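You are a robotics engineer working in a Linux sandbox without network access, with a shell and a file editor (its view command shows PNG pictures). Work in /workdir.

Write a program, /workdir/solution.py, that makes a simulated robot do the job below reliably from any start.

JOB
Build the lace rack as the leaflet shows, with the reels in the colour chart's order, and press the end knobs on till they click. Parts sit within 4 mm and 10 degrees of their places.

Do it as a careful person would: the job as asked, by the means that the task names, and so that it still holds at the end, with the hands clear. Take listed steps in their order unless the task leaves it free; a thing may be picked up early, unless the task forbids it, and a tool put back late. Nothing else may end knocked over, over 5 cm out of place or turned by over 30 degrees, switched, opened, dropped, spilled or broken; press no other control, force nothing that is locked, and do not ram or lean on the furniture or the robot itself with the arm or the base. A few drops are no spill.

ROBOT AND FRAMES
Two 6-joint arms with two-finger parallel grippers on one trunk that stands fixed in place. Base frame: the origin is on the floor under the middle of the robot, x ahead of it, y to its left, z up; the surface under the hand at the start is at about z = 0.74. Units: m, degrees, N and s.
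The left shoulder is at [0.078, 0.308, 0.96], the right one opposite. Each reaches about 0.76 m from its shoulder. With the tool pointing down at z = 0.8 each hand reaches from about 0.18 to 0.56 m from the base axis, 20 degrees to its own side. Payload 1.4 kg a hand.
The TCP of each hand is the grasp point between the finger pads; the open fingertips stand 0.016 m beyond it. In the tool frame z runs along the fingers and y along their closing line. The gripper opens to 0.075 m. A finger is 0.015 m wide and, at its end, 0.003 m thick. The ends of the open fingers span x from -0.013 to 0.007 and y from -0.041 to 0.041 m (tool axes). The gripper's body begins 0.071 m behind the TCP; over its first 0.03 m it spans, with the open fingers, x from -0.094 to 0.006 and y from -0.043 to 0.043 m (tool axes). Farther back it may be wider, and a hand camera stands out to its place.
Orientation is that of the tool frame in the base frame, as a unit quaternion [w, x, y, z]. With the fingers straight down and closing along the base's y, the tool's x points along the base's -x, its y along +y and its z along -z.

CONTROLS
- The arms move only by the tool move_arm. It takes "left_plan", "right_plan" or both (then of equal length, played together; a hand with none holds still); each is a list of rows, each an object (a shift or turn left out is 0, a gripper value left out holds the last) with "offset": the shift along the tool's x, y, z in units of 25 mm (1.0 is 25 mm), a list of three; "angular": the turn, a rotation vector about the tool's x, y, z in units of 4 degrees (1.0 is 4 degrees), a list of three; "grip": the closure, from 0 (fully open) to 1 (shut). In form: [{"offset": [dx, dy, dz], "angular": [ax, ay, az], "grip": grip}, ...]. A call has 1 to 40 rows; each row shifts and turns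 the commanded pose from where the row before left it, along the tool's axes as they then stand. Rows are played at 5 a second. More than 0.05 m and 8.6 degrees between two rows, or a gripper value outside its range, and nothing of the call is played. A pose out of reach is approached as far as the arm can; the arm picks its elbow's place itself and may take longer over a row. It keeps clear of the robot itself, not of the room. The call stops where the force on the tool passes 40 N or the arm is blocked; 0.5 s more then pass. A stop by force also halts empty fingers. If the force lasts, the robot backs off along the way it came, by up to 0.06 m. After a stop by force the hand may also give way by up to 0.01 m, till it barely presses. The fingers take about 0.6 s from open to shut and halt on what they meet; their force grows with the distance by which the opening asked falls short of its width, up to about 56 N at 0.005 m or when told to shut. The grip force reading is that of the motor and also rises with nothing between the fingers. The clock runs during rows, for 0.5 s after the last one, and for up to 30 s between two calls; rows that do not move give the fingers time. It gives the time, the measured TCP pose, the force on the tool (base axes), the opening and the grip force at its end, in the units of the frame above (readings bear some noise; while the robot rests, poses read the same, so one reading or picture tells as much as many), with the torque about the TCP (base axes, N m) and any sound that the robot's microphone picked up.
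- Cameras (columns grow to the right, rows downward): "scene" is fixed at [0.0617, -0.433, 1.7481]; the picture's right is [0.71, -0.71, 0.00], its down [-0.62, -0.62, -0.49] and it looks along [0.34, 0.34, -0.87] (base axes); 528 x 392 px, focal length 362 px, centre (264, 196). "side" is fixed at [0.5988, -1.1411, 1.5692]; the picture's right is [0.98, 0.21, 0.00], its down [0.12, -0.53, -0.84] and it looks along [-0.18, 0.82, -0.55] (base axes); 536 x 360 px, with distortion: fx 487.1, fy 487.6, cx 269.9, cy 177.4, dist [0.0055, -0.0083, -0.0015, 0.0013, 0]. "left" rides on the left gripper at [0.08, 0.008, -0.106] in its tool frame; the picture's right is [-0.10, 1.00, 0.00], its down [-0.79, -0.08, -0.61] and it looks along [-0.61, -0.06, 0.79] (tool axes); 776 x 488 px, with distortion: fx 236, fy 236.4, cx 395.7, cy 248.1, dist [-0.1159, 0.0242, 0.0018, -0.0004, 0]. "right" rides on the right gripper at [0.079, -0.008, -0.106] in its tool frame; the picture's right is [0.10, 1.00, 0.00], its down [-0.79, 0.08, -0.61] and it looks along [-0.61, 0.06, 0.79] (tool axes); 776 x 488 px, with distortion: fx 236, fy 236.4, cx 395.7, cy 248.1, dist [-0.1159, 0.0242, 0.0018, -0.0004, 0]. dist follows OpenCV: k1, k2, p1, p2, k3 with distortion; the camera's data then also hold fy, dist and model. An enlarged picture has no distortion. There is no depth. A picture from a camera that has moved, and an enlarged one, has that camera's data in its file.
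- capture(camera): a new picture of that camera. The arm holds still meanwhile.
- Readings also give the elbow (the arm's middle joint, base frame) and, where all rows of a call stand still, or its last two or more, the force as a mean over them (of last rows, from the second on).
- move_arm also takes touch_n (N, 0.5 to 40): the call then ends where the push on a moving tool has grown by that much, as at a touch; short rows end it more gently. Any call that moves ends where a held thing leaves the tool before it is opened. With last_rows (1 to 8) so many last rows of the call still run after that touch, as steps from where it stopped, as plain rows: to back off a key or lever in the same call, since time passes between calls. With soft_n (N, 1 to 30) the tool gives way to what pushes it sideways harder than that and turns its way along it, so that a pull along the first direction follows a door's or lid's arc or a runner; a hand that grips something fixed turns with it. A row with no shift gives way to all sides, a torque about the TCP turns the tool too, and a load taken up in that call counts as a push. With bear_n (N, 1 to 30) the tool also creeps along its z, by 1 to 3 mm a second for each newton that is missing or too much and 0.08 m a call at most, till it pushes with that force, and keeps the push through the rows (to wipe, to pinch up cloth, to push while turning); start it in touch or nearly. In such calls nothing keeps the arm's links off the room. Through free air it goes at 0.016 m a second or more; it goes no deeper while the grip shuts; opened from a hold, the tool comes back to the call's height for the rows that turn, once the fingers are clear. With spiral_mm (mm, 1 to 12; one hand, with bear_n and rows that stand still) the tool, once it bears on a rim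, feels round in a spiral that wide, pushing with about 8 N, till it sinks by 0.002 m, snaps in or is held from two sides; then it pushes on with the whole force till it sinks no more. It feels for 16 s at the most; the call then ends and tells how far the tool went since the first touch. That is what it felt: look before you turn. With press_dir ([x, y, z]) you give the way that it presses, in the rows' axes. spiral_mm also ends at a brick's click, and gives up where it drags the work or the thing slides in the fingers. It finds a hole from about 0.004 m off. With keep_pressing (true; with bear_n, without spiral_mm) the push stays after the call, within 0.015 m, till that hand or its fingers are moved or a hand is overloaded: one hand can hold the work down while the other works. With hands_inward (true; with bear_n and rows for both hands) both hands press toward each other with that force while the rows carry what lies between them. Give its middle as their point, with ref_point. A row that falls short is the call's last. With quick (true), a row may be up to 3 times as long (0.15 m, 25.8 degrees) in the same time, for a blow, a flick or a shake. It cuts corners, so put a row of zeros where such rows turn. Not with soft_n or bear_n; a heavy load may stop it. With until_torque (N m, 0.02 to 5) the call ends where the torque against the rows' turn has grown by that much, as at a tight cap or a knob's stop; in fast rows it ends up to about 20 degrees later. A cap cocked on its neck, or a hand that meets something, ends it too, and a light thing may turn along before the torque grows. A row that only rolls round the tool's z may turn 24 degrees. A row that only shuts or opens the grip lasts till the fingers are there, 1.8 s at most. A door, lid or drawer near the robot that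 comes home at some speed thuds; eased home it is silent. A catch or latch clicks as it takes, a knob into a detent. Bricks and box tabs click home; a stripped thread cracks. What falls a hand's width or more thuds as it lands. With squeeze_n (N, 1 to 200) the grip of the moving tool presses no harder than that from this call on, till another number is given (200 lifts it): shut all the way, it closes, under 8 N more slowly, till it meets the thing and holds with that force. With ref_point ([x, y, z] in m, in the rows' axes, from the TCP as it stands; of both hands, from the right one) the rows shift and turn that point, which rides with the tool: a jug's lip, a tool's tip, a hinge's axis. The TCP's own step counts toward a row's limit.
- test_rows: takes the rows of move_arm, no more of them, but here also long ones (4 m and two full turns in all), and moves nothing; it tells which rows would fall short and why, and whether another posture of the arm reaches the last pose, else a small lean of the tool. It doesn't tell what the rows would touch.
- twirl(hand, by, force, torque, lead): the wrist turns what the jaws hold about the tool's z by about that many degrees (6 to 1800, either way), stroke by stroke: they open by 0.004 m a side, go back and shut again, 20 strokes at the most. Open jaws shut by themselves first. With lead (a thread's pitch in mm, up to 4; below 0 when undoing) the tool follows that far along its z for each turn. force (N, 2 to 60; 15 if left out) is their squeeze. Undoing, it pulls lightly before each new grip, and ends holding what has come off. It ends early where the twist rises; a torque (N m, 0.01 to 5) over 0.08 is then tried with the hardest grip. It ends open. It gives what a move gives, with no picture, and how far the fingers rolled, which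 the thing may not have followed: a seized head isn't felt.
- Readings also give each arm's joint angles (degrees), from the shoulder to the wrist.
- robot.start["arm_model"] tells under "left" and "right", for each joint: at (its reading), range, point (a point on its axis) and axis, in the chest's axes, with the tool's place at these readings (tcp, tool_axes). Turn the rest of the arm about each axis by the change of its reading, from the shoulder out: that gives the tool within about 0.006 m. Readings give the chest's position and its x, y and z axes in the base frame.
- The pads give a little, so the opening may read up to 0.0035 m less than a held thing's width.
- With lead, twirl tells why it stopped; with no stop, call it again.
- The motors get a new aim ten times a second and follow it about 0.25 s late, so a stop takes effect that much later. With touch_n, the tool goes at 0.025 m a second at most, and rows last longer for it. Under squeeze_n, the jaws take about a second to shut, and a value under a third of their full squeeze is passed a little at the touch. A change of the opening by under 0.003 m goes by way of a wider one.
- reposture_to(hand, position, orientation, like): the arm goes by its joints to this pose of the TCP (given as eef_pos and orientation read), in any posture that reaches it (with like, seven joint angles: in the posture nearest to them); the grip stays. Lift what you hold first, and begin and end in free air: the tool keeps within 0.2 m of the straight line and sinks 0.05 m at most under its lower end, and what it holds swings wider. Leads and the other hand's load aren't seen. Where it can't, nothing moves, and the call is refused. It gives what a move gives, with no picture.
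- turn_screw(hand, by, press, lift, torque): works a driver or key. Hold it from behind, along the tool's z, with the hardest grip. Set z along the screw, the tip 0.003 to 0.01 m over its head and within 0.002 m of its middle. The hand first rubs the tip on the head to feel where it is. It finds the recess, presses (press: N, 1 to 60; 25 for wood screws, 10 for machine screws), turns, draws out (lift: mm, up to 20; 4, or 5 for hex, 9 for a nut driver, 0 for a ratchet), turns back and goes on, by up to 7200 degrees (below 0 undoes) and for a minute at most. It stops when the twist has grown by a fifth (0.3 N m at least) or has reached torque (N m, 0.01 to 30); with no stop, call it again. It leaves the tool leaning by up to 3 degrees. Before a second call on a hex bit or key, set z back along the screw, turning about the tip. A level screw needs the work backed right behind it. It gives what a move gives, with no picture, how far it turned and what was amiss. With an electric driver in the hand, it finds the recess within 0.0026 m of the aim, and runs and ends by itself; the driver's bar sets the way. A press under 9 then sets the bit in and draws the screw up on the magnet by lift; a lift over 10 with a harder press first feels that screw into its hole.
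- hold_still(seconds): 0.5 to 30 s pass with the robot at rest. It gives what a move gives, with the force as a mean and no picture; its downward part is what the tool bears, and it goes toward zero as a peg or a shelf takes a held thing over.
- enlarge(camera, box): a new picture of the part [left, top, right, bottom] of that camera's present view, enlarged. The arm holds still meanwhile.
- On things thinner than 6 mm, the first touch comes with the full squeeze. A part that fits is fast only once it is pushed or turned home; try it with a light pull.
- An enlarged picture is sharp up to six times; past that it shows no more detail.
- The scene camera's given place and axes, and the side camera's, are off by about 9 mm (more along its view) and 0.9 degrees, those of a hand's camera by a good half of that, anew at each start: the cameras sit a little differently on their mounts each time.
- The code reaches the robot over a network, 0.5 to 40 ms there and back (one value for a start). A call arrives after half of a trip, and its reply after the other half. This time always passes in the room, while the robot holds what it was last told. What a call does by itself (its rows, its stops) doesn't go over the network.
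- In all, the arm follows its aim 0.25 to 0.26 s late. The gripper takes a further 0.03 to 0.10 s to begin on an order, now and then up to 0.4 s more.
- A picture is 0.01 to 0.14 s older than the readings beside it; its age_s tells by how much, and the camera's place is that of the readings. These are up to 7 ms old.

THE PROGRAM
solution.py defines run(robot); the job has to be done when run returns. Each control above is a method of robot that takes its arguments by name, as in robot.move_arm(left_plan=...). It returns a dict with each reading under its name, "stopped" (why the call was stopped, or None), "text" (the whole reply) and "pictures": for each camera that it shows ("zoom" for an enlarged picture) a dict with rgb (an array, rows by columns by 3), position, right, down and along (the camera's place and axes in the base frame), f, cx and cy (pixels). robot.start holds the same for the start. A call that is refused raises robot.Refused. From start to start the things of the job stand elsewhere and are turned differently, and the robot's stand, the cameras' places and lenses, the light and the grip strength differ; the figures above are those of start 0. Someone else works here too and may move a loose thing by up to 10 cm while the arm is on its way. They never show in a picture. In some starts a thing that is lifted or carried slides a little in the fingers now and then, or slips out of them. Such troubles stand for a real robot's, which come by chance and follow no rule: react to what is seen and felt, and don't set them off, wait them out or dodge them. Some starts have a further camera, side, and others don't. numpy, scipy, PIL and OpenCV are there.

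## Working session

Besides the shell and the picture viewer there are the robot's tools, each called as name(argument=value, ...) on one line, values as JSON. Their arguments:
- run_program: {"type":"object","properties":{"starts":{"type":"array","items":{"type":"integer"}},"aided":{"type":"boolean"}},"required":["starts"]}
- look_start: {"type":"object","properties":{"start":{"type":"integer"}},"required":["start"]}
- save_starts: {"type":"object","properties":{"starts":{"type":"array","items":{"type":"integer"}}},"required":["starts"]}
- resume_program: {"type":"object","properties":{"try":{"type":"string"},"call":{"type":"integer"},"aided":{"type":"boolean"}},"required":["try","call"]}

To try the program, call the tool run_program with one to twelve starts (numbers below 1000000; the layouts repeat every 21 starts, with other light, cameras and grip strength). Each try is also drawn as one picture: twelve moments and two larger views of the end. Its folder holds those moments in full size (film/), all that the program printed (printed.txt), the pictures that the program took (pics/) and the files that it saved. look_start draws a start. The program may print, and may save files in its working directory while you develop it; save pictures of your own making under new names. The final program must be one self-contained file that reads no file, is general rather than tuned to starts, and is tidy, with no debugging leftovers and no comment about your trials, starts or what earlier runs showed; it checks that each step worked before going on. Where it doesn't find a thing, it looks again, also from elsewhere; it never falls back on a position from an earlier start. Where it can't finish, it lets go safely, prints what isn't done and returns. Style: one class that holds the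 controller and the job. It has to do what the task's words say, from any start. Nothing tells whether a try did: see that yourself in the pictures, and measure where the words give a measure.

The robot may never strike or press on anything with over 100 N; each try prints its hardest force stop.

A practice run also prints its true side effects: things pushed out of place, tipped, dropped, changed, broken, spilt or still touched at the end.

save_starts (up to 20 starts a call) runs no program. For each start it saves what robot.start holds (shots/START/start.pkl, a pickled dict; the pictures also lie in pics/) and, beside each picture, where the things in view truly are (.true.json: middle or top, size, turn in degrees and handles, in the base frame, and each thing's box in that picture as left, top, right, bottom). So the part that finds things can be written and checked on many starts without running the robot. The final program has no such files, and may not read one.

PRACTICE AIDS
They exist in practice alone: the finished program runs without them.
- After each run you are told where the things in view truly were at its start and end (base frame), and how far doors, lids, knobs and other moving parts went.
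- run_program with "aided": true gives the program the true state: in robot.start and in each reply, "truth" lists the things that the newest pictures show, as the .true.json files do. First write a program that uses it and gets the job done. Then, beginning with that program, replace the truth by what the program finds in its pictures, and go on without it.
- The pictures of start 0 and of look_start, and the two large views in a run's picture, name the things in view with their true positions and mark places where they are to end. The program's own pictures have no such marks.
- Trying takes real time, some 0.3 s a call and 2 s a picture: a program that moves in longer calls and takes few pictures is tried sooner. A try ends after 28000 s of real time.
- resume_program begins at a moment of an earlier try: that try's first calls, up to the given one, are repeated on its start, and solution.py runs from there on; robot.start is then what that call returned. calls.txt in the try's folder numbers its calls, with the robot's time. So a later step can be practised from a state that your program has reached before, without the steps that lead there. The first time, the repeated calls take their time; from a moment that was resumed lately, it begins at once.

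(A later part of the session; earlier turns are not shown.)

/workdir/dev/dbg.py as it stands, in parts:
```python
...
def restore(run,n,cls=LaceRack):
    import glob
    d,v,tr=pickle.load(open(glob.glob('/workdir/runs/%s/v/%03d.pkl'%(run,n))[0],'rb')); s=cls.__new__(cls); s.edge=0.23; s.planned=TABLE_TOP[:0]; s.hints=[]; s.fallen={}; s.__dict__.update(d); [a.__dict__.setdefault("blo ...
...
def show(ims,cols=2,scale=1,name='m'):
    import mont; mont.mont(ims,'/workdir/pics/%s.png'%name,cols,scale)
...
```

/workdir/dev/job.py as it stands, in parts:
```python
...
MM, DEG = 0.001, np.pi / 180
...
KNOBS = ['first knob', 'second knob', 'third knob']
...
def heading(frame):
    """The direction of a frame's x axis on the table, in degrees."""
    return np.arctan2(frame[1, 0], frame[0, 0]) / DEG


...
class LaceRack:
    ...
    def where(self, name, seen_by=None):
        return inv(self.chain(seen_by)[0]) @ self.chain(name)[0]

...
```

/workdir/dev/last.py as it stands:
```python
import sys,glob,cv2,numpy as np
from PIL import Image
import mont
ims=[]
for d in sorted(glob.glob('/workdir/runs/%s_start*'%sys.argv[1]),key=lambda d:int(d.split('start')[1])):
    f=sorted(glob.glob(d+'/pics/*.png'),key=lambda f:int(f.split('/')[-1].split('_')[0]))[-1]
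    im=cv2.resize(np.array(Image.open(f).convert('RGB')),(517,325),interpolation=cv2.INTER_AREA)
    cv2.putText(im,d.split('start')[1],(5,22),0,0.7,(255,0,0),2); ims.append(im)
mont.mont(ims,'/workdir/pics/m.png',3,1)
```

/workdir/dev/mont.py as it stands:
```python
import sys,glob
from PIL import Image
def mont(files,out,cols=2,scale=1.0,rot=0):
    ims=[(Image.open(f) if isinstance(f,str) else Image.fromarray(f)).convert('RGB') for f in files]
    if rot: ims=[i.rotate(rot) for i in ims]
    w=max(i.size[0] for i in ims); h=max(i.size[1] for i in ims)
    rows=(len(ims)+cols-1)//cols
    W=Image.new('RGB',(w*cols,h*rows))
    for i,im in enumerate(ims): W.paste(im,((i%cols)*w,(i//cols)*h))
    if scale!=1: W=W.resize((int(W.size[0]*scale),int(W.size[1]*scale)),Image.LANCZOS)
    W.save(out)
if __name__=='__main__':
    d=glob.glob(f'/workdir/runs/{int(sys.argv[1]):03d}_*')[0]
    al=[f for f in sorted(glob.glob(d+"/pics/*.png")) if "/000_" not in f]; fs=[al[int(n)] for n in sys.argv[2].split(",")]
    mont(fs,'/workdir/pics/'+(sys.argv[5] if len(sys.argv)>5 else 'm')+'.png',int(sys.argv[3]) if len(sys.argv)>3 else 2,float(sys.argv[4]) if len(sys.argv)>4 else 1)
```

run_program(starts=[267,268,269,270,271,272,273,274,275,276,277,278])

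```text
start 267: the program ran to its end; ended at 992 s after 691 calls; force stops 0; side effects: none; picture: runs/039_start267/film.png
truly, at the start (base frame, m): rack base middle [0.535, 0.046, 0.757], turned -103.0 degrees; stepped upright middle [0.537, 0.444, 0.824], turned -62.0 degrees; brass rod middle [0.431, 0.256, 0.764], turned 7.0 degrees; lace reel middle [0.553, -0.266, 0.776], turned 0.0 degrees; lace reel middle [0.585, -0.371, 0.776], turned 0.0 degrees; lace reel middle [0.381, -0.318, 0.776], turned 0.0 degrees; lace reel middle [0.413, -0.423, 0.776], turned 0.0 degrees; brass rod middle [0.486, 0.263, 0.764], turned -172.0 degrees; lace reel middle [0.397, -0.371, 0.776], turned 0.0 degrees; lace reel middle [0.451, -0.239, 0.776], turned 0.0 degrees; lace reel middle [0.483, -0.344, 0.776], turned 0.0 degrees; lace reel middle [0.499, -0.397, 0.776], turned 0.0 degrees; brass rod middle [0.54, 0.27, 0.764], turned 7.0 degrees; lace reel middle [0.365, -0.265, 0.776], turned 0.0 degrees; lace reel middle [0.569, -0.318, 0.776], turned 0.0 degrees; lace reel middle [0.467, -0.292, 0.776], turned 0.0 degrees
truly, at the end (base frame, m): rack base middle [0.397, 0.035, 0.757], turned -98.0 degrees; stepped upright middle [0.404, 0.081, 0.836], turned -98.0 degrees; brass rod middle [0.325, 0.059, 0.818], turned 1.0 degrees; lace reel middle [0.326, 0.067, 0.818], turned 82.0 degrees; lace reel middle [0.323, 0.049, 0.817], turned 83.0 degrees; lace reel middle [0.32, 0.031, 0.816], turned 83.0 degrees; lace reel middle [0.318, 0.014, 0.815], turned 82.0 degrees; brass rod middle [0.399, 0.049, 0.854], turned 162.0 degrees; lace reel middle [0.4, 0.057, 0.853], turned 81.0 degrees; lace reel middle [0.398, 0.039, 0.852], turned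 -5.0 degrees; lace reel middle [0.395, 0.021, 0.851], turned 82.0 degrees; lace reel middle [0.393, 0.003, 0.85], turned 82.0 degrees; brass rod middle [0.473, 0.038, 0.888], turned 1.0 degrees; lace reel middle [0.474, 0.047, 0.888], turned -5.0 degrees; lace reel middle [0.472, 0.029, 0.887], turned -5.0 degrees; lace reel middle [0.469, 0.011, 0.886], turned -5.0 degrees
the first knob: the first knob is not where it was
The lace rack is built.

start 268: the program ran to its end; ended at 977 s after 675 calls; force stops 0; side effects: none; picture: runs/039_start268/film.png
truly, at the start (base frame, m): rack base middle [0.455, 0.089, 0.757], turned -151.0 degrees; stepped upright middle [0.498, 0.547, 0.824], turned -101.0 degrees; brass rod middle [0.509, 0.383, 0.764], turned 2.0 degrees; lace reel middle [0.573, -0.251, 0.776], turned 90.0 degrees; lace reel middle [0.567, -0.36, 0.776], turned 90.0 degrees; lace reel middle [0.394, -0.24, 0.776], turned 91.0 degrees; lace reel middle [0.387, -0.349, 0.776], turned 90.0 degrees; brass rod middle [0.565, 0.386, 0.764], turned -177.0 degrees; lace reel middle [0.39, -0.295, 0.776], turned 90.0 degrees; lace reel middle [0.487, -0.19, 0.776], turned 90.0 degrees; lace reel middle [0.48, -0.3, 0.776], turned 90.0 degrees; lace reel middle [0.477, -0.355, 0.776], turned 90.0 degrees; brass rod middle [0.619, 0.388, 0.764], turned 2.0 degrees; lace reel middle [0.397, -0.185, 0.776], turned 90.0 degrees; lace reel middle [0.57, -0.306, 0.776], turned 90.0 degrees; lace reel middle [0.483, -0.245, 0.776], turned 90.0 degrees
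truly, at the end (base frame, m): rack base middle [0.368, 0.06, 0.757], turned -101.0 degrees; stepped upright middle [0.377, 0.106, 0.836], turned -101.0 degrees; brass rod middle [0.296, 0.088, 0.818], turned -1.0 degrees; lace reel middle [0.298, 0.095, 0.817], turned 81.0 degrees; lace reel middle [0.295, 0.077, 0.817], turned 81.0 degrees; lace reel middle [0.291, 0.06, 0.816], turned 79.0 degrees; lace reel middle [0.287, 0.042, 0.815], turned 78.0 degrees; brass rod middle [0.37, 0.074, 0.853], turned 159.0 degrees; lace reel middle [0.371, 0.081, 0.852], turned 77.0 degrees; lace reel middle [0.368, 0.064, 0.852], turned 77.0 degrees; lace reel middle [0.365, 0.046, 0.851], turned -6.0 degrees; lace reel middle [0.361, 0.028, 0.85], turned -6.0 degrees; brass rod middle [0.443, 0.06, 0.888], turned -1.0 degrees; lace reel middle [0.445, 0.067, 0.887], turned -7.0 degrees; lace reel middle [0.441, 0.05, 0.887], turned -7.0 degrees; lace reel middle [0.438, 0.032, 0.886], turned 76.0 degrees
The lace rack is built.

start 269: the program ran to its end; ended at 1768 s after 1016 calls; force stops 0; side effects: none; picture: runs/039_start269/film.png
truly, at the start (base frame, m): rack base middle [0.308, 0.006, 0.757], turned 174.0 degrees; stepped upright middle [0.402, 0.48, 0.824], turned -109.0 degrees; brass rod middle [0.41, 0.267, 0.764], turned -15.0 degrees; lace reel middle [0.474, -0.3, 0.776], turned 90.0 degrees; lace reel middle [0.466, -0.41, 0.776], turned 90.0 degrees; lace reel middle [0.294, -0.287, 0.776], turned 92.0 degrees; lace reel middle [0.286, -0.396, 0.776], turned 90.0 degrees; brass rod middle [0.464, 0.253, 0.764], turned 165.0 degrees; lace reel middle [0.29, -0.342, 0.776], turned 90.0 degrees; lace reel middle [0.388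, -0.239, 0.776], turned 90.0 degrees; lace reel middle [0.38, -0.348, 0.776], turned 90.0 degrees; lace reel middle [0.376, -0.403, 0.776], turned 90.0 degrees; brass rod middle [0.516, 0.24, 0.764], turned -15.0 degrees; lace reel middle [0.299, -0.232, 0.776], turned 90.0 degrees; lace reel middle [0.47, -0.355, 0.776], turned 90.0 degrees; lace reel middle [0.384, -0.294, 0.776], turned 90.0 degrees
truly, at the end (base frame, m): rack base middle [0.397, 0.008, 0.757], turned -111.0 degrees; stepped upright middle [0.413, 0.049, 0.837], turned -111.0 degrees; brass rod middle [0.331, 0.046, 0.818], turned -3.0 degrees; lace reel middle [0.334, 0.054, 0.817], turned 69.0 degrees; lace reel middle [0.328, 0.037, 0.815], turned 70.0 degrees; lace reel middle [0.321, 0.02, 0.814], turned 69.0 degrees; lace reel middle [0.315, 0.003, 0.812], turned -12.0 degrees; brass rod middle [0.401, 0.018, 0.853], turned 142.0 degrees; lace reel middle [0.404, 0.026, 0.852], turned -12.0 degrees; lace reel middle [0.398, 0.009, 0.85], turned -12.0 degrees; lace reel middle [0.392, -0.008, 0.849], turned -11.0 degrees; lace reel middle [0.384, -0.028, 0.847], turned 68.0 degrees; brass rod middle [0.47, -0.01, 0.888], turned -2.0 degrees; lace reel middle [0.473, -0.002, 0.887], turned -13.0 degrees; lace reel middle [0.467, -0.019, 0.885], turned -12.0 degrees; lace reel middle [0.461, -0.037, 0.884], turned -12.0 degrees
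the second knob: the second knob is not where it was
the second knob: the second knob is nowhere to be seen
the second knob: the second knob is nowhere to be seen
the second knob: the second knob is nowhere to be seen
the second knob: the second knob is nowhere to be seen
the second knob: the second knob is nowhere to be seen
the second knob: the second knob is nowhere to be seen
the second knob: the second knob is nowhere to be seen
Not done: the second knob, the third knob, the last check

start 270: the program ran to its end; ended at 985 s after 687 calls; force stops 0; side effects: none; picture: runs/039_start270/film.png
truly, at the start (base frame, m): rack base middle [0.565, -0.053, 0.757], turned 4.0 degrees; stepped upright middle [0.514, 0.37, 0.824], turned -84.0 degrees; brass rod middle [0.463, 0.246, 0.764], turned 0.0 degrees; lace reel middle [0.536, -0.414, 0.776], turned 90.0 degrees; lace reel middle [0.514, -0.522, 0.776], turned 90.0 degrees; lace reel middle [0.36, -0.377, 0.776], turned 90.0 degrees; lace reel middle [0.338, -0.485, 0.776], turned 90.0 degrees; brass rod middle [0.519, 0.245, 0.764], turned 180.0 degrees; lace reel middle [0.349, -0.431, 0.776], turned 90.0 degrees; lace reel middle [0.459, -0.342, 0.776], turned 90.0 degrees; lace reel middle [0.437, -0.449, 0.776], turned 90.0 degrees; lace reel middle [0.426, -0.503, 0.776], turned 90.0 degrees; brass rod middle [0.573, 0.245, 0.764], turned 0.0 degrees; lace reel middle [0.371, -0.323, 0.776], turned 90.0 degrees; lace reel middle [0.525, -0.468, 0.776], turned 90.0 degrees; lace reel middle [0.448, -0.395, 0.776], turned 90.0 degrees
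truly, at the end (base frame, m): rack base middle [0.401, -0.003, 0.757], turned -104.0 degrees; stepped upright middle [0.413, 0.042, 0.836], turned -104.0 degrees; brass rod middle [0.332, 0.028, 0.818], turned -3.0 degrees; lace reel middle [0.333, 0.036, 0.817], turned 75.0 degrees; lace reel middle [0.329, 0.018, 0.817], turned 75.0 degrees; lace reel middle [0.325, 0.001, 0.816], turned 76.0 degrees; lace reel middle [0.32, -0.017, 0.815], turned 75.0 degrees; brass rod middle [0.405, 0.01, 0.853], turned 155.0 degrees; lace reel middle [0.406, 0.017, 0.852], turned 76.0 degrees; lace reel middle [0.402, 0.0, 0.852], turned 7.0 degrees; lace reel middle [0.398, -0.018, 0.851], turned 78.0 degrees; lace reel middle [0.394, -0.035, 0.85], turned 78.0 degrees; brass rod middle [0.477, -0.008, 0.888], turned -3.0 degrees; lace reel middle [0.479, 0.0, 0.887], turned -10.0 degrees; lace reel middle [0.475, -0.018, 0.887], turned 76.0 degrees; lace reel middle [0.471, -0.035, 0.886], turned -10.0 degrees
The lace rack is built.

start 271: the program ran to its end; ended at 1060 s after 713 calls; force stops 0; side effects: none; picture: runs/039_start271/film.png
truly, at the start (base frame, m): rack base middle [0.515, -0.101, 0.757], turned 71.0 degrees; stepped upright middle [0.385, 0.319, 0.824], turned -94.0 degrees; brass rod middle [0.458, 0.197, 0.764], turned 4.0 degrees; lace reel middle [0.517, -0.369, 0.776], turned 0.0 degrees; lace reel middle [0.504, -0.478, 0.776], turned 0.0 degrees; lace reel middle [0.339, -0.346, 0.776], turned 0.0 degrees; lace reel middle [0.325, -0.455, 0.776], turned 0.0 degrees; brass rod middle [0.514, 0.2, 0.764], turned -176.0 degrees; lace reel middle [0.332, -0.401, 0.776], turned 0.0 degrees; lace reel middle [0.435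, -0.303, 0.776], turned 0.0 degrees; lace reel middle [0.421, -0.412, 0.776], turned 0.0 degrees; lace reel middle [0.414, -0.467, 0.776], turned 0.0 degrees; brass rod middle [0.568, 0.204, 0.764], turned 4.0 degrees; lace reel middle [0.345, -0.292, 0.776], turned 0.0 degrees; lace reel middle [0.51, -0.423, 0.776], turned 0.0 degrees; lace reel middle [0.428, -0.357, 0.776], turned 0.0 degrees
truly, at the end (base frame, m): rack base middle [0.393, -0.013, 0.757], turned -109.0 degrees; stepped upright middle [0.408, 0.03, 0.836], turned -109.0 degrees; brass rod middle [0.327, 0.024, 0.818], turned -7.0 degrees; lace reel middle [0.329, 0.031, 0.817], turned 70.0 degrees; lace reel middle [0.323, 0.014, 0.816], turned 70.0 degrees; lace reel middle [0.317, -0.003, 0.815], turned 71.0 degrees; lace reel middle [0.311, -0.02, 0.814], turned 72.0 degrees; brass rod middle [0.397, -0.001, 0.853], turned 149.0 degrees; lace reel middle [0.4, 0.007, 0.852], turned -14.0 degrees; lace reel middle [0.394, -0.011, 0.851], turned -14.0 degrees; lace reel middle [0.388, -0.028, 0.85], turned -14.0 degrees; lace reel middle [0.382, -0.044, 0.849], turned -14.0 degrees; brass rod middle [0.468, -0.026, 0.888], turned -6.0 degrees; lace reel middle [0.471, -0.018, 0.887], turned -13.0 degrees; lace reel middle [0.465, -0.035, 0.886], turned -9.0 degrees; lace reel middle [0.459, -0.052, 0.885], turned -13.0 degrees
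The lace rack is built.

start 272: the program ran to its end; ended at 972 s after 666 calls; force stops 0; side effects: none; picture: runs/039_start272/film.png
truly, at the start (base frame, m): rack base middle [0.452, 0.011, 0.757], turned -166.0 degrees; stepped upright middle [0.397, 0.441, 0.824], turned -97.0 degrees; brass rod middle [0.288, 0.321, 0.764], turned -27.0 degrees; lace reel middle [0.442, -0.332, 0.776], turned 90.0 degrees; lace reel middle [0.421, -0.44, 0.776], turned 90.0 degrees; lace reel middle [0.266, -0.297, 0.776], turned 90.0 degrees; lace reel middle [0.244, -0.404, 0.776], turned 90.0 degrees; brass rod middle [0.338, 0.295, 0.764], turned 153.0 degrees; lace reel middle [0.255, -0.351, 0.776], turned 90.0 degrees; lace reel middle [0.365, -0.26, 0.776], turned 90.0 degrees; lace reel middle [0.343, -0.368, 0.776], turned 90.0 degrees; lace reel middle [0.332, -0.422, 0.776], turned 90.0 degrees; brass rod middle [0.386, 0.271, 0.764], turned -27.0 degrees; lace reel middle [0.277, -0.243, 0.776], turned 90.0 degrees; lace reel middle [0.432, -0.386, 0.776], turned 90.0 degrees; lace reel middle [0.354, -0.314, 0.776], turned 90.0 degrees
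truly, at the end (base frame, m): rack base middle [0.388, -0.008, 0.757], turned -114.0 degrees; stepped upright middle [0.407, 0.035, 0.836], turned -114.0 degrees; brass rod middle [0.326, 0.035, 0.818], turned -14.0 degrees; lace reel middle [0.328, 0.042, 0.817], turned 49.0 degrees; lace reel middle [0.321, 0.026, 0.817], turned 63.0 degrees; lace reel middle [0.314, 0.009, 0.816], turned -19.0 degrees; lace reel middle [0.307, -0.007, 0.815], turned -19.0 degrees; brass rod middle [0.394, 0.005, 0.853], turned 146.0 degrees; lace reel middle [0.397, 0.011, 0.852], turned -19.0 degrees; lace reel middle [0.39, -0.005, 0.852], turned -19.0 degrees; lace reel middle [0.382, -0.021, 0.851], turned -19.0 degrees; lace reel middle [0.375, -0.038, 0.85], turned -19.0 degrees; brass rod middle [0.462, -0.026, 0.888], turned -22.0 degrees; lace reel middle [0.465, -0.019, 0.887], turned -20.0 degrees; lace reel middle [0.458, -0.036, 0.887], turned -20.0 degrees; lace reel middle [0.45, -0.052, 0.886], turned -20.0 degrees
The lace rack is built.

start 273: the program ran to its end; ended at 1103 s after 733 calls; force stops 0; side effects: none; picture: runs/039_start273/film.png
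truly, at the start (base frame, m): rack base middle [0.478, 0.057, 0.757], turned 29.0 degrees; stepped upright middle [0.452, 0.457, 0.824], turned -93.0 degrees; brass rod middle [0.445, 0.3, 0.764], turned 7.0 degrees; lace reel middle [0.572, -0.269, 0.776], turned 90.0 degrees; lace reel middle [0.573, -0.379, 0.776], turned 90.0 degrees; lace reel middle [0.392, -0.27, 0.776], turned 90.0 degrees; lace reel middle [0.393, -0.38, 0.776], turned 90.0 degrees; brass rod middle [0.501, 0.307, 0.764], turned -173.0 degrees; lace reel middle [0.392, -0.325, 0.776], turned 90.0 degrees; lace reel middle [0.482, -0.214, 0.776], turned 90.0 degrees; lace reel middle [0.482, -0.324, 0.776], turned 90.0 degrees; lace reel middle [0.483, -0.379, 0.776], turned 90.0 degrees; brass rod middle [0.554, 0.314, 0.764], turned 7.0 degrees; lace reel middle [0.392, -0.215, 0.776], turned 90.0 degrees; lace reel middle [0.572, -0.324, 0.776], turned 90.0 degrees; lace reel middle [0.482, -0.269, 0.776], turned 90.0 degrees
truly, at the end (base frame, m): rack base middle [0.404, 0.039, 0.757], turned -91.0 degrees; stepped upright middle [0.405, 0.087, 0.836], turned -91.0 degrees; brass rod middle [0.329, 0.055, 0.819], turned 9.0 degrees; lace reel middle [0.329, 0.062, 0.818], turned 86.0 degrees; lace reel middle [0.329, 0.044, 0.817], turned 174.0 degrees; lace reel middle [0.329, 0.026, 0.816], turned 87.0 degrees; lace reel middle [0.328, 0.008, 0.815], turned 86.0 degrees; brass rod middle [0.404, 0.054, 0.854], turned 169.0 degrees; lace reel middle [0.405, 0.062, 0.853], turned 3.0 degrees; lace reel middle [0.404, 0.044, 0.852], turned 89.0 degrees; lace reel middle [0.404, 0.026, 0.851], turned 4.0 degrees; lace reel middle [0.404, 0.007, 0.85], turned 4.0 degrees; brass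 rod middle [0.479, 0.053, 0.888], turned 9.0 degrees; lace reel middle [0.479, 0.06, 0.888], turned 3.0 degrees; lace reel middle [0.479, 0.042, 0.887], turned 91.0 degrees; lace reel middle [0.478, 0.024, 0.886], turned 3.0 degrees
The lace rack is built.

start 274: the program ran to its end; ended at 964 s after 681 calls; force stops 0; side effects: none; picture: runs/039_start274/film.png
truly, at the start (base frame, m): rack base middle [0.427, 0.104, 0.757], turned -108.0 degrees; stepped upright middle [0.501, 0.532, 0.824], turned -99.0 degrees; brass rod middle [0.31, 0.331, 0.764], turned 28.0 degrees; lace reel middle [0.549, -0.217, 0.776], turned 0.0 degrees; lace reel middle [0.503, -0.318, 0.776], turned 0.0 degrees; lace reel middle [0.384, -0.143, 0.776], turned 0.0 degrees; lace reel middle [0.339, -0.244, 0.776], turned 0.0 degrees; brass rod middle [0.36, 0.357, 0.764], turned -152.0 degrees; lace reel middle [0.362, -0.194, 0.776], turned 0.0 degrees; lace reel middle [0.489, -0.13, 0.776], turned 0.0 degrees; lace reel middle [0.444, -0.231, 0.776], turned 0.0 degrees; lace reel middle [0.421, -0.281, 0.776], turned 0.0 degrees; brass rod middle [0.407, 0.382, 0.764], turned 28.0 degrees; lace reel middle [0.407, -0.093, 0.776], turned 0.0 degrees; lace reel middle [0.526, -0.268, 0.776], turned 0.0 degrees; lace reel middle [0.466, -0.18, 0.776], turned 0.0 degrees
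truly, at the end (base frame, m): rack base middle [0.379, 0.078, 0.757], turned -97.0 degrees; stepped upright middle [0.384, 0.125, 0.836], turned -97.0 degrees; brass rod middle [0.306, 0.101, 0.818], turned 3.0 degrees; lace reel middle [0.307, 0.109, 0.817], turned 85.0 degrees; lace reel middle [0.305, 0.091, 0.817], turned -2.0 degrees; lace reel middle [0.303, 0.073, 0.816], turned 85.0 degrees; lace reel middle [0.3, 0.055, 0.815], turned -2.0 degrees; brass rod middle [0.38, 0.092, 0.853], turned 163.0 degrees; lace reel middle [0.381, 0.1, 0.853], turned -2.0 degrees; lace reel middle [0.379, 0.082, 0.852], turned 2.0 degrees; lace reel middle [0.377, 0.064, 0.851], turned 14.0 degrees; lace reel middle [0.374, 0.046, 0.85], turned 22.0 degrees; brass rod middle [0.454, 0.083, 0.888], turned 3.0 degrees; lace reel middle [0.455, 0.091, 0.887], turned -2.0 degrees; lace reel middle [0.453, 0.073, 0.887], turned -2.0 degrees; lace reel middle [0.451, 0.055, 0.886], turned 7.0 degrees
The lace rack is built.

start 275: the program ran to its end; ended at 1027 s after 699 calls; force stops 0; side effects: none; picture: runs/039_start275/film.png
truly, at the start (base frame, m): rack base middle [0.442, -0.061, 0.757], turned 1.0 degrees; stepped upright middle [0.424, 0.374, 0.824], turned -91.0 degrees; brass rod middle [0.404, 0.247, 0.764], turned 0.0 degrees; lace reel middle [0.433, -0.322, 0.776], turned 90.0 degrees; lace reel middle [0.422, -0.431, 0.776], turned 90.0 degrees; lace reel middle [0.254, -0.304, 0.776], turned 90.0 degrees; lace reel middle [0.243, -0.414, 0.776], turned 90.0 degrees; brass rod middle [0.46, 0.247, 0.764], turned -179.0 degrees; lace reel middle [0.248, -0.359, 0.776], turned 90.0 degrees; lace reel middle [0.349, -0.258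, 0.776], turned 90.0 degrees; lace reel middle [0.338, -0.368, 0.776], turned 90.0 degrees; lace reel middle [0.333, -0.423, 0.776], turned 90.0 degrees; brass rod middle [0.514, 0.247, 0.764], turned 0.0 degrees; lace reel middle [0.259, -0.249, 0.776], turned 90.0 degrees; lace reel middle [0.428, -0.377, 0.776], turned 90.0 degrees; lace reel middle [0.343, -0.313, 0.776], turned 90.0 degrees
truly, at the end (base frame, m): rack base middle [0.405, -0.023, 0.757], turned -104.0 degrees; stepped upright middle [0.415, 0.023, 0.836], turned -104.0 degrees; lace reel middle [0.336, 0.016, 0.818], turned 41.0 degrees; lace reel middle [0.332, -0.002, 0.817], turned -8.0 degrees; lace reel middle [0.328, -0.019, 0.816], turned -9.0 degrees; lace reel middle [0.324, -0.037, 0.815], turned 79.0 degrees; lace reel middle [0.409, -0.002, 0.853], turned -12.0 degrees; lace reel middle [0.405, -0.019, 0.852], turned -9.0 degrees; lace reel middle [0.401, -0.037, 0.851], turned -9.0 degrees; lace reel middle [0.396, -0.054, 0.85], turned -9.0 degrees; lace reel middle [0.482, -0.019, 0.888], turned -9.0 degrees; lace reel middle [0.478, -0.036, 0.887], turned -9.0 degrees; lace reel middle [0.474, -0.054, 0.886], turned -7.0 degrees; lace reel middle [0.47, -0.072, 0.885], turned -10.0 degrees; end knob middle [0.465, -0.091, 0.885], turned -10.0 degrees; end knob middle [0.391, -0.073, 0.85], turned 165.0 degrees
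the first knob: the first knob is not where it was
The lace rack is built.

start 276: the program ran to its end; ended at 1076 s after 729 calls; force stops 0; side effects: none; picture: runs/039_start276/film.png
truly, at the start (base frame, m): rack base middle [0.43, 0.093, 0.757], turned -91.0 degrees; stepped upright middle [0.413, 0.52, 0.824], turned -96.0 degrees; brass rod middle [0.372, 0.302, 0.764], turned -15.0 degrees; lace reel middle [0.502, -0.168, 0.776], turned 0.0 degrees; lace reel middle [0.523, -0.276, 0.776], turned 0.0 degrees; lace reel middle [0.325, -0.201, 0.776], turned 0.0 degrees; lace reel middle [0.346, -0.309, 0.776], turned 0.0 degrees; brass rod middle [0.427, 0.288, 0.764], turned 166.0 degrees; lace reel middle [0.336, -0.255, 0.776], turned 0.0 degrees; lace reel middle [0.404, -0.131, 0.776], turned 0.0 degrees; lace reel middle [0.424, -0.239, 0.776], turned 0.0 degrees; lace reel middle [0.434, -0.293, 0.776], turned 0.0 degrees; brass rod middle [0.479, 0.274, 0.764], turned -15.0 degrees; lace reel middle [0.315, -0.147, 0.776], turned 0.0 degrees; lace reel middle [0.513, -0.222, 0.776], turned 0.0 degrees; lace reel middle [0.414, -0.185, 0.776], turned 0.0 degrees
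truly, at the end (base frame, m): rack base middle [0.378, 0.072, 0.757], turned -95.0 degrees; stepped upright middle [0.382, 0.119, 0.836], turned -95.0 degrees; brass rod middle [0.304, 0.093, 0.818], turned 5.0 degrees; lace reel middle [0.304, 0.101, 0.817], turned 85.0 degrees; lace reel middle [0.303, 0.083, 0.817], turned 88.0 degrees; lace reel middle [0.302, 0.065, 0.816], turned 87.0 degrees; lace reel middle [0.3, 0.047, 0.815], turned 88.0 degrees; brass rod middle [0.378, 0.086, 0.853], turned 165.0 degrees; lace reel middle [0.379, 0.095, 0.853], turned 0.0 degrees; lace reel middle [0.377, 0.077, 0.852], turned 0.0 degrees; lace reel middle [0.376, 0.059, 0.851], turned 0.0 degrees; lace reel middle [0.374, 0.041, 0.85], turned 83.0 degrees; brass rod middle [0.453, 0.08, 0.888], turned 5.0 degrees; lace reel middle [0.454, 0.088, 0.888], turned -4.0 degrees; lace reel middle [0.452, 0.07, 0.887], turned 1.0 degrees; lace reel middle [0.451, 0.052, 0.886], turned -1.0 degrees
The lace rack is built.

start 277: the program ran to its end; ended at 1012 s after 701 calls; force stops 0; side effects: none; picture: runs/039_start277/film.png
truly, at the start (base frame, m): rack base middle [0.404, 0.132, 0.757], turned 85.0 degrees; stepped upright middle [0.496, 0.577, 0.824], turned -71.0 degrees; brass rod middle [0.453, 0.407, 0.764], turned -8.0 degrees; lace reel middle [0.533, -0.175, 0.776], turned 90.0 degrees; lace reel middle [0.531, -0.285, 0.776], turned 90.0 degrees; lace reel middle [0.353, -0.172, 0.776], turned 90.0 degrees; lace reel middle [0.351, -0.282, 0.776], turned 90.0 degrees; brass rod middle [0.509, 0.399, 0.764], turned 172.0 degrees; lace reel middle [0.352, -0.227, 0.776], turned 90.0 degrees; lace reel middle [0.443, -0.118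, 0.776], turned 90.0 degrees; lace reel middle [0.442, -0.228, 0.776], turned 90.0 degrees; lace reel middle [0.441, -0.283, 0.776], turned 90.0 degrees; brass rod middle [0.562, 0.392, 0.764], turned -8.0 degrees; lace reel middle [0.353, -0.117, 0.776], turned 90.0 degrees; lace reel middle [0.532, -0.23, 0.776], turned 90.0 degrees; lace reel middle [0.443, -0.173, 0.776], turned 90.0 degrees
truly, at the end (base frame, m): rack base middle [0.377, 0.072, 0.757], turned -93.0 degrees; stepped upright middle [0.379, 0.118, 0.836], turned -93.0 degrees; brass rod middle [0.303, 0.089, 0.818], turned 166.0 degrees; lace reel middle [0.303, 0.097, 0.817], turned 87.0 degrees; lace reel middle [0.302, 0.079, 0.817], turned 86.0 degrees; lace reel middle [0.301, 0.061, 0.816], turned 87.0 degrees; lace reel middle [0.3, 0.043, 0.815], turned 87.0 degrees; brass rod middle [0.378, 0.085, 0.853], turned 166.0 degrees; lace reel middle [0.378, 0.093, 0.852], turned 2.0 degrees; lace reel middle [0.377, 0.075, 0.852], turned 86.0 degrees; lace reel middle [0.377, 0.057, 0.851], turned 2.0 degrees; lace reel middle [0.376, 0.039, 0.85], turned 2.0 degrees; brass rod middle [0.452, 0.082, 0.888], turned 166.0 degrees; lace reel middle [0.453, 0.089, 0.887], turned 2.0 degrees; lace reel middle [0.451, 0.071, 0.887], turned 24.0 degrees; lace reel middle [0.451, 0.053, 0.886], turned 2.0 degrees
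The lace rack is built.

start 278: the program ran to its end; ended at 1055 s after 701 calls; force stops 0; side effects: none; picture: runs/039_start278/film.png
truly, at the start (base frame, m): rack base middle [0.46, 0.096, 0.757], turned 83.0 degrees; stepped upright middle [0.54, 0.531, 0.824], turned -91.0 degrees; brass rod middle [0.521, 0.301, 0.764], turned 2.0 degrees; lace reel middle [0.608, -0.249, 0.776], turned 0.0 degrees; lace reel middle [0.585, -0.356, 0.776], turned 0.0 degrees; lace reel middle [0.433, -0.211, 0.776], turned 0.0 degrees; lace reel middle [0.409, -0.318, 0.776], turned 0.0 degrees; brass rod middle [0.577, 0.303, 0.764], turned -178.0 degrees; lace reel middle [0.421, -0.265, 0.776], turned 0.0 degrees; lace reel middle [0.532, -0.176, 0.776], turned 0.0 degrees; lace reel middle [0.509, -0.284, 0.776], turned 0.0 degrees; lace reel middle [0.497, -0.337, 0.776], turned 0.0 degrees; brass rod middle [0.631, 0.305, 0.764], turned 2.0 degrees; lace reel middle [0.444, -0.157, 0.776], turned 0.0 degrees; lace reel middle [0.597, -0.303, 0.776], turned 0.0 degrees; lace reel middle [0.52, -0.23, 0.776], turned 0.0 degrees
truly, at the end (base frame, m): rack base middle [0.373, 0.065, 0.757], turned -102.0 degrees; stepped upright middle [0.382, 0.111, 0.836], turned -102.0 degrees; brass rod middle [0.301, 0.095, 0.818], turned -3.0 degrees; lace reel middle [0.303, 0.103, 0.817], turned 76.0 degrees; lace reel middle [0.299, 0.085, 0.817], turned 77.0 degrees; lace reel middle [0.295, 0.068, 0.816], turned 0.0 degrees; lace reel middle [0.291, 0.05, 0.815], turned 77.0 degrees; brass rod middle [0.375, 0.079, 0.853], turned 158.0 degrees; lace reel middle [0.376, 0.087, 0.852], turned -8.0 degrees; lace reel middle [0.373,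 0.069, 0.852], turned -8.0 degrees; lace reel middle [0.369, 0.051, 0.851], turned -8.0 degrees; lace reel middle [0.365, 0.034, 0.85], turned 77.0 degrees; brass rod middle [0.448, 0.063, 0.888], turned -2.0 degrees; lace reel middle [0.45, 0.071, 0.888], turned -8.0 degrees; lace reel middle [0.446, 0.053, 0.887], turned 76.0 degrees; lace reel middle [0.442, 0.036, 0.886], turned -7.0 degrees
the second knob: the second knob is not where it was
The lace rack is built.
```

```bash
cd /workdir/runs; awk '/STEP the second knob/{p=1} p' 039_start269/trace.txt | head -90 | cut -c1-150 | grep -v candidate | head -75; cd ../dev; export PYTHONPATH=.:$PYTHONPATH; python3 last.py 039
```

```text
  708 519 STEP the second knob
  719 521 PICK second knob left 1.4163
  723 524    pic 176 left z4.7 second knob n 88 sup 0.76 sur 0.7 fat 0.04 [-0.2  0.5  1.  -0.  -0.   0.2]
  724 526    pic 177 left z4.8 second knob n 88 sup 0.64 sur 0.6 fat 0.04 [-0.3 -0.2  0.6 -0.  -0.1  0.1]
  726 527 at grasp second knob [-0.1 -0.7  0.5  0.1 -0.1  0. ]
  729 530    pic 178 left z4.9 second knob n 60 sup 0.68 sur 0.7 fat 0.06 [-0.5  0.1  0.4 -0.  -1.   0.8]
  729 530    pic 178 left z4.9 second knob n 59 sup 0.69 sur 0.7 fat 0.07 [-2.4 -0.2 -0.6 -0.  -2.4  1.2]
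  729 530 knob to [275. -90.] 1 1.0112
  736 532    pic 179 left z1.0 base n 32 sup 0.91 sur 1.4 fat 0.18 [ 1.2 -0.4  1.6  0.1 -0.  -0. ]
  736 532    pic 179 left z1.0 second knob n 61 sup 0.68 sur 0.9 fat -0.07 [ 0.3 -0.2 -0.1 -0.   0.  -0.2]
  736 532    pic 179 left z1.0 second knob n 61 sup 0.69 sur 0.4 fat -0.04 [ 0.5 -0.3  0.   0.  -0.  -0.9]
  742 537    pic 180 left z4.8 second knob n 88 sup 0.72 sur 1.1 fat 0.33 [-0.6 -2.9 -1.3  0.   0.2 -0.2]
  749 538 PICK second knob right 1.8037
  754 541    pic 181 right z4.9 second knob n 56 sup 0.02 sur 0.5 fat 0.01 [ 0.1 -0.5 -1.   0.   0.  -0. ]
  754 541    pic 181 right z4.9 second knob n 56 sup 0.03 sur 1.3 fat -0.02 [ 0.1  2.9 -7.8  0.   0.   0. ]
  754 541    pic 181 right z4.9 second knob n 56 sup 0.03 sur 1.1 fat -0.03 [ 0.   2.9 -7.8  0.   0.   0. ]
  754 541    pic 181 right z4.9 second knob n 56 sup 0.03 sur 1.1 fat -0.02 [-0.   2.9 -7.8  0.   0.   0. ]
  754 541    pic 181 right z4.9 second knob n 82 sup 0.05 sur 1.4 fat 0.06 [-0.  -4.3  9.6 -0.  -0.   0.1]
  754 541    pic 181 right z4.9 second knob n 56 sup 0.03 sur 1.0 fat -0.04 [ 0.   5.3 -4.9  0.   0.   0. ]
  754 541    pic 181 right z4.9 second knob n 56 sup 0.03 sur 1.0 fat -0.04 [-0.   6.7 -2.   0.   0.   0. ]
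  754 541    pic 181 right z4.9 second knob n 56 sup 0.03 sur 1.1 fat -0.06 [0.  7.5 1.7 0.  0.  0. ]
  754 541    pic 181 right z4.9 second knob n 80 sup 0.05 sur 1.3 fat 0.04 [ 0.1 -9.1 -1.8 -0.   0.1 -0. ]
  754 541    pic 181 right z4.9 second knob n 56 sup 0.03 sur 1.1 fat -0.05 [ 0.   4.7  6.1  0.  -0.   0. ]
  754 541    pic 181 right z4.9 second knob n 56 sup 0.02 sur 1.0 fat -0.04 [ 0.1  5.8  4.8  0.  -0.   0. ]
  754 541    pic 181 right z4.9 second knob n 56 sup 0.02 sur 1.0 fat -0.03 [ 0.   1.4  6.8  0.  -0.   0. ]
  754 541    pic 181 right z4.9 second knob n 56 sup 0.03 sur 1.1 fat -0.03 [-0.  -2.9  7.8  0.  -0.  -0. ]
  754 541    pic 181 right z4.9 second knob n 82 sup 0.05 sur 1.4 fat 0.05 [-0.   4.3 -9.6 -0.   0.  -0. ]
  754 541    pic 181 right z4.9 second knob n 82 sup 0.05 sur 1.4 fat 0.01 [ 0.   7.3 -7.5 -0.   0.  -0. ]
  754 541    pic 181 right z4.9 second knob n 56 sup 0.03 sur 0.9 fat -0.04 [-0.  -6.7  2.   0.  -0.  -0. ]
  754 541    pic 181 right z4.9 second knob n 56 sup 0.03 sur 1.1 fat -0.04 [-0.  -7.5 -1.7  0.  -0.  -0. ]
  754 541    pic 181 right z4.9 second knob n 56 sup 0.03 sur 1.1 fat 0.07 [-0.1 -7.5 -3.3  0.   0.  -0. ]
  754 541    pic 181 right z4.9 second knob n 56 sup 0.03 sur 0.9 fat -0.02 [ 0.  -4.2 -5.1  0.   0.  -0. ]
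  754 541    pic 181 right z4.9 second knob n 56 sup 0.02 sur 0.7 fat 0.06 [-0.1 -2.8 -4.2  0.   0.  -0. ]
  754 541    pic 181 right z4.9 second knob n 56 sup 0.03 sur 0.9 fat -0.03 [ 0.   0.  -6.7  0.   0.   0. ]
  754 541    pic 181 right z4.9 second knob n 74 sup 0.05 sur 1.6 fat 0.05 [10.3  1.5  0.1  0.  -0.   3.3]
  754 541    pic 181 right z4.9 second knob n 73 sup 0.02 sur 0.8 fat -0.00 [ 2.6  4.5  0.   0.   0.  -2.2]
  754 541    pic 181 right z4.9 second knob n 75 sup 0.03 sur 1.8 fat 0.06 [10.9  5.   0.1  0.  -0.1  3.3]
  754 541    pic 181 right z4.9 second knob n 58 sup 0.02 sur 0.7 fat -0.05 [ 1.1  4.6 -0.   0.  -0.  -0.2]
  754 541    pic 181 right z4.9 second knob n 58 sup 0.02 sur 1.5 fat -0.02 [ 1.  10.7  0.   0.   0.   1.5]
  754 541    pic 181 right z4.9 second knob n 58 sup 0.03 sur 1.5 fat -0.06 [ 4.4  9.7 -0.1  0.   0.  -0.5]
  754 541    pic 181 right z4.9 second knob n 58 sup 0.02 sur 1.3 fat 0.04 [ 4.3  7.8  0.1  0.  -0.  -1.7]
  754 541    pic 181 right z4.9 second knob n 58 sup 0.03 sur 1.2 fat -0.01 [ 7.2  4.1  0.   0.  -0.   1.6]
  754 541    pic 181 right z4.9 second knob n 76 sup 0.03 sur 1.3 fat -0.00 [-8.9 -3.   0.  -0.   0.   1. ]
  754 541    pic 181 right z4.9 second knob n 58 sup 0.04 sur 0.3 fat 0.03 [ 0.5 -0.4  0.  -0.  -0.   1.5]
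  754 541    pic 181 right z4.9 second knob n 76 sup 0.02 sur 1.2 fat 0.03 [-3.3 -4.9  0.1 -0.   0.  -4.3]
  754 541    pic 181 right z4.9 second knob n 76 sup 0.02 sur 1.1 fat 0.03 [-6.8 -4.1  0.1 -0.   0.  -1.7]
  754 541    pic 181 right z4.9 second knob n 58 sup 0.03 sur 1.1 fat -0.00 [-1.7 -8.   0.  -0.  -0.   0.9]
  754 541    pic 181 right z4.9 second knob n 58 sup 0.02 sur 1.5 fat 0.08 [ 9.6 -5.7  0.1 -0.  -0.   1.3]
  754 541    pic 181 right z4.9 second knob n 58 sup 0.03 sur 1.5 fat 0.00 [-5.8 -9.7  0.1 -0.   0.   0.6]
  754 541    pic 181 right z4.9 second knob n 62 sup 0.03 sur 1.2 fat 0.06 [ 0.5  8.5  0.1  0.  -0.   1.8]
  754 541    pic 181 right z4.9 second knob n 62 sup 0.04 sur 0.7 fat 0.03 [ 3.1  4.2  0.   0.  -0.  -0. ]
  754 541    pic 181 right z4.9 second knob n 74 sup 0.04 sur 1.8 fat 0.07 [11.1  3.2  0.1  0.  -0.   3.9]
  754 541   lies 0.2379 0.2504
  754 541   LOOK WIDER second knob
  754 542    pic 182 right z4.9 second knob n 56 sup 0.02 sur 1.1 fat -0.01 [ 0.1  1.8 -6.7  0.   0.  -0. ]
  754 542    pic 182 right z4.9 second knob n 82 sup 0.05 sur 1.2 fat 0.01 [ 0.5 -1.6 10.1 -0.  -0.1  0.1]
  754 542 TROUBLE the second knob the second knob is not where it was
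  764 544 STEP the second knob
  780 552    pic 185 right z1.0 second knob n 64 sup 0.36 sur 0.9 fat -0.19 [-0.5 -4.5  4.2 -0.   0.  -0.1]
  780 552    pic 184 right z1.0 second knob n 59 sup 0.47 sur 0.3 fat -0.13 [ 0.3 -8.2  1.5  0.   0.   0. ]
  780 552    pic 185 right z1.0 second knob n 88 sup 0.46 sur 1.0 fat 0.00 [-0.3  3.1 -6.6 -0.   0.1  0. ]
  780 552    pic 183 right z1.0 second knob n 22 sup 0.30 sur 1.0 fat 0.07 [ 0.   2.9 -0.4  0.   0.   0.1]
  780 552    pic 184 right z1.0 second knob n 88 sup 0.43 sur 1.0 fat 0.09 [-0.1 -7.  -3.2 -0.   0.  -0.1]
  780 552    pic 183 right z1.0 second knob n 73 sup 0.29 sur 0.6 fat -0.25 [  0.2 -18.5  17.1   0.   -0.   -0. ]
  780 552    pic 183 right z1.0 second knob n 77 sup 0.29 sur 0.4 fat -0.28 [ 0.2 -2.6 -0.5  0.  -0.  -0.1]
  780 552    pic 184 right z1.0 second knob n 90 sup 0.44 sur 0.1 fat 0.11 [-0.   0.9 -2.2  0.   0.  -0. ]
  780 552    pic 185 right z1.0 second knob n 69 sup 0.35 sur 0.6 fat 0.14 [-0.6  0.6  3.7  0.  -0.1  0. ]
  780 552    pic 184 right z1.0 second knob n 59 sup 0.46 sur 1.0 fat -0.18 [ 0.2 19.7 36.2 -0.   0.  -0. ]
  780 552    pic 185 right z1.0 second knob n 22 sup 0.84 sur 1.1 fat -0.03 [ 1.  -6.4  5.2  0.1 -0.1 -0.1]
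  780 552    pic 183 right z1.0 second knob n 86 sup 0.09 sur 0.9 fat 0.01 [-0.1 -2.1  2.8  0.1 -0.1 -0. ]
  780 552    pic 183 right z1.0 second knob n 58 sup 0.76 sur 0.7 fat 0.05 [ 0.2  1.4 -4.9 -0.1  0.   0. ]
  780 552    pic 184 right z1.0 second knob n 53 sup 0.68 sur 0.4 fat -0.06 [-0.6  0.7  1.4  0.  -0.1  0.1]
  780 552    pic 184 right z1.0 second knob n 37 sup 0.37 sur 0.3 fat 0.04 [-0.2  1.   0.1  0.  -0.  -1.3]
  780 552    pic 185 right second knob not in view
  780 552    pic 183 right z1.0 second knob n 74 sup 0.50 sur 2.4 fat 0.34 [94.7  0.4  0.9  0.  -0.1 -0.7]
```

View /workdir/pics/m.png

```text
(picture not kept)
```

```bash
cd /workdir/runs; awk '/STEP the second knob/{p=1} p' 039_start269/trace.txt | grep candidate | head -12 | cut -c1-120; cd ../dev; export PYTHONPATH=.:$PYTHONPATH; cat > v1.py <<'EOF'
from dbg import *
ims=[restore('039_start269',n)[1].rgb for n in (180,181,183,184,185,186)]
show(ims,2,1,'m3')
s,v,_=restore('039_start269',185)
for n in ('reel tray','base','rod tray',*KNOBS): print(n, s.parent[n], (s.where(n)[:3,3]/MM).round(), round(heading(s.where(n))))
print(s.edge)
EOF
python3 v1.py
```

```text
  780 552   candidate second knob 1.6650 [196.7 291.1 100.7]
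  780 552   candidate second knob 1.2640 [ 509.  -225.  -167.5]
  780 552   candidate second knob 1.1966 [323.2 166.5  -7.3]
  780 552   candidate second knob 1.1203 [ 509.  -225.1 -174.2]
  780 552   candidate second knob 1.1059 [ 178.3  -67.5 -127.1]
  780 552   candidate second knob 1.0701 [ 253.6 -398.9  -95.1]
  780 552   candidate second knob 1.0536 [190.6 -65.  -45.7]
  780 552   candidate second knob 1.0395 [189.  -67.2  58.7]
  780 552   candidate second knob 0.9769 [ 502.7 -217.   -19.6]
  780 552   candidate second knob 0.9122 [188.1 -67.1  15.8]
  780 552   candidate second knob 0.8801 [186.5 -65.8  94.2]
  780 552   candidate second knob 0.7494 [187.7 -64.4 -55.8]
reel tray None [ 387. -322.  740.] 86
base None [400.   9. 740.] -111
rod tray None [467. 260. 739.] -105
first knob low rod [310. -15. 816.] 69
second knob None [274. -92. 751.] -139
third knob None [195. 290. 750.] 37
0.2
```

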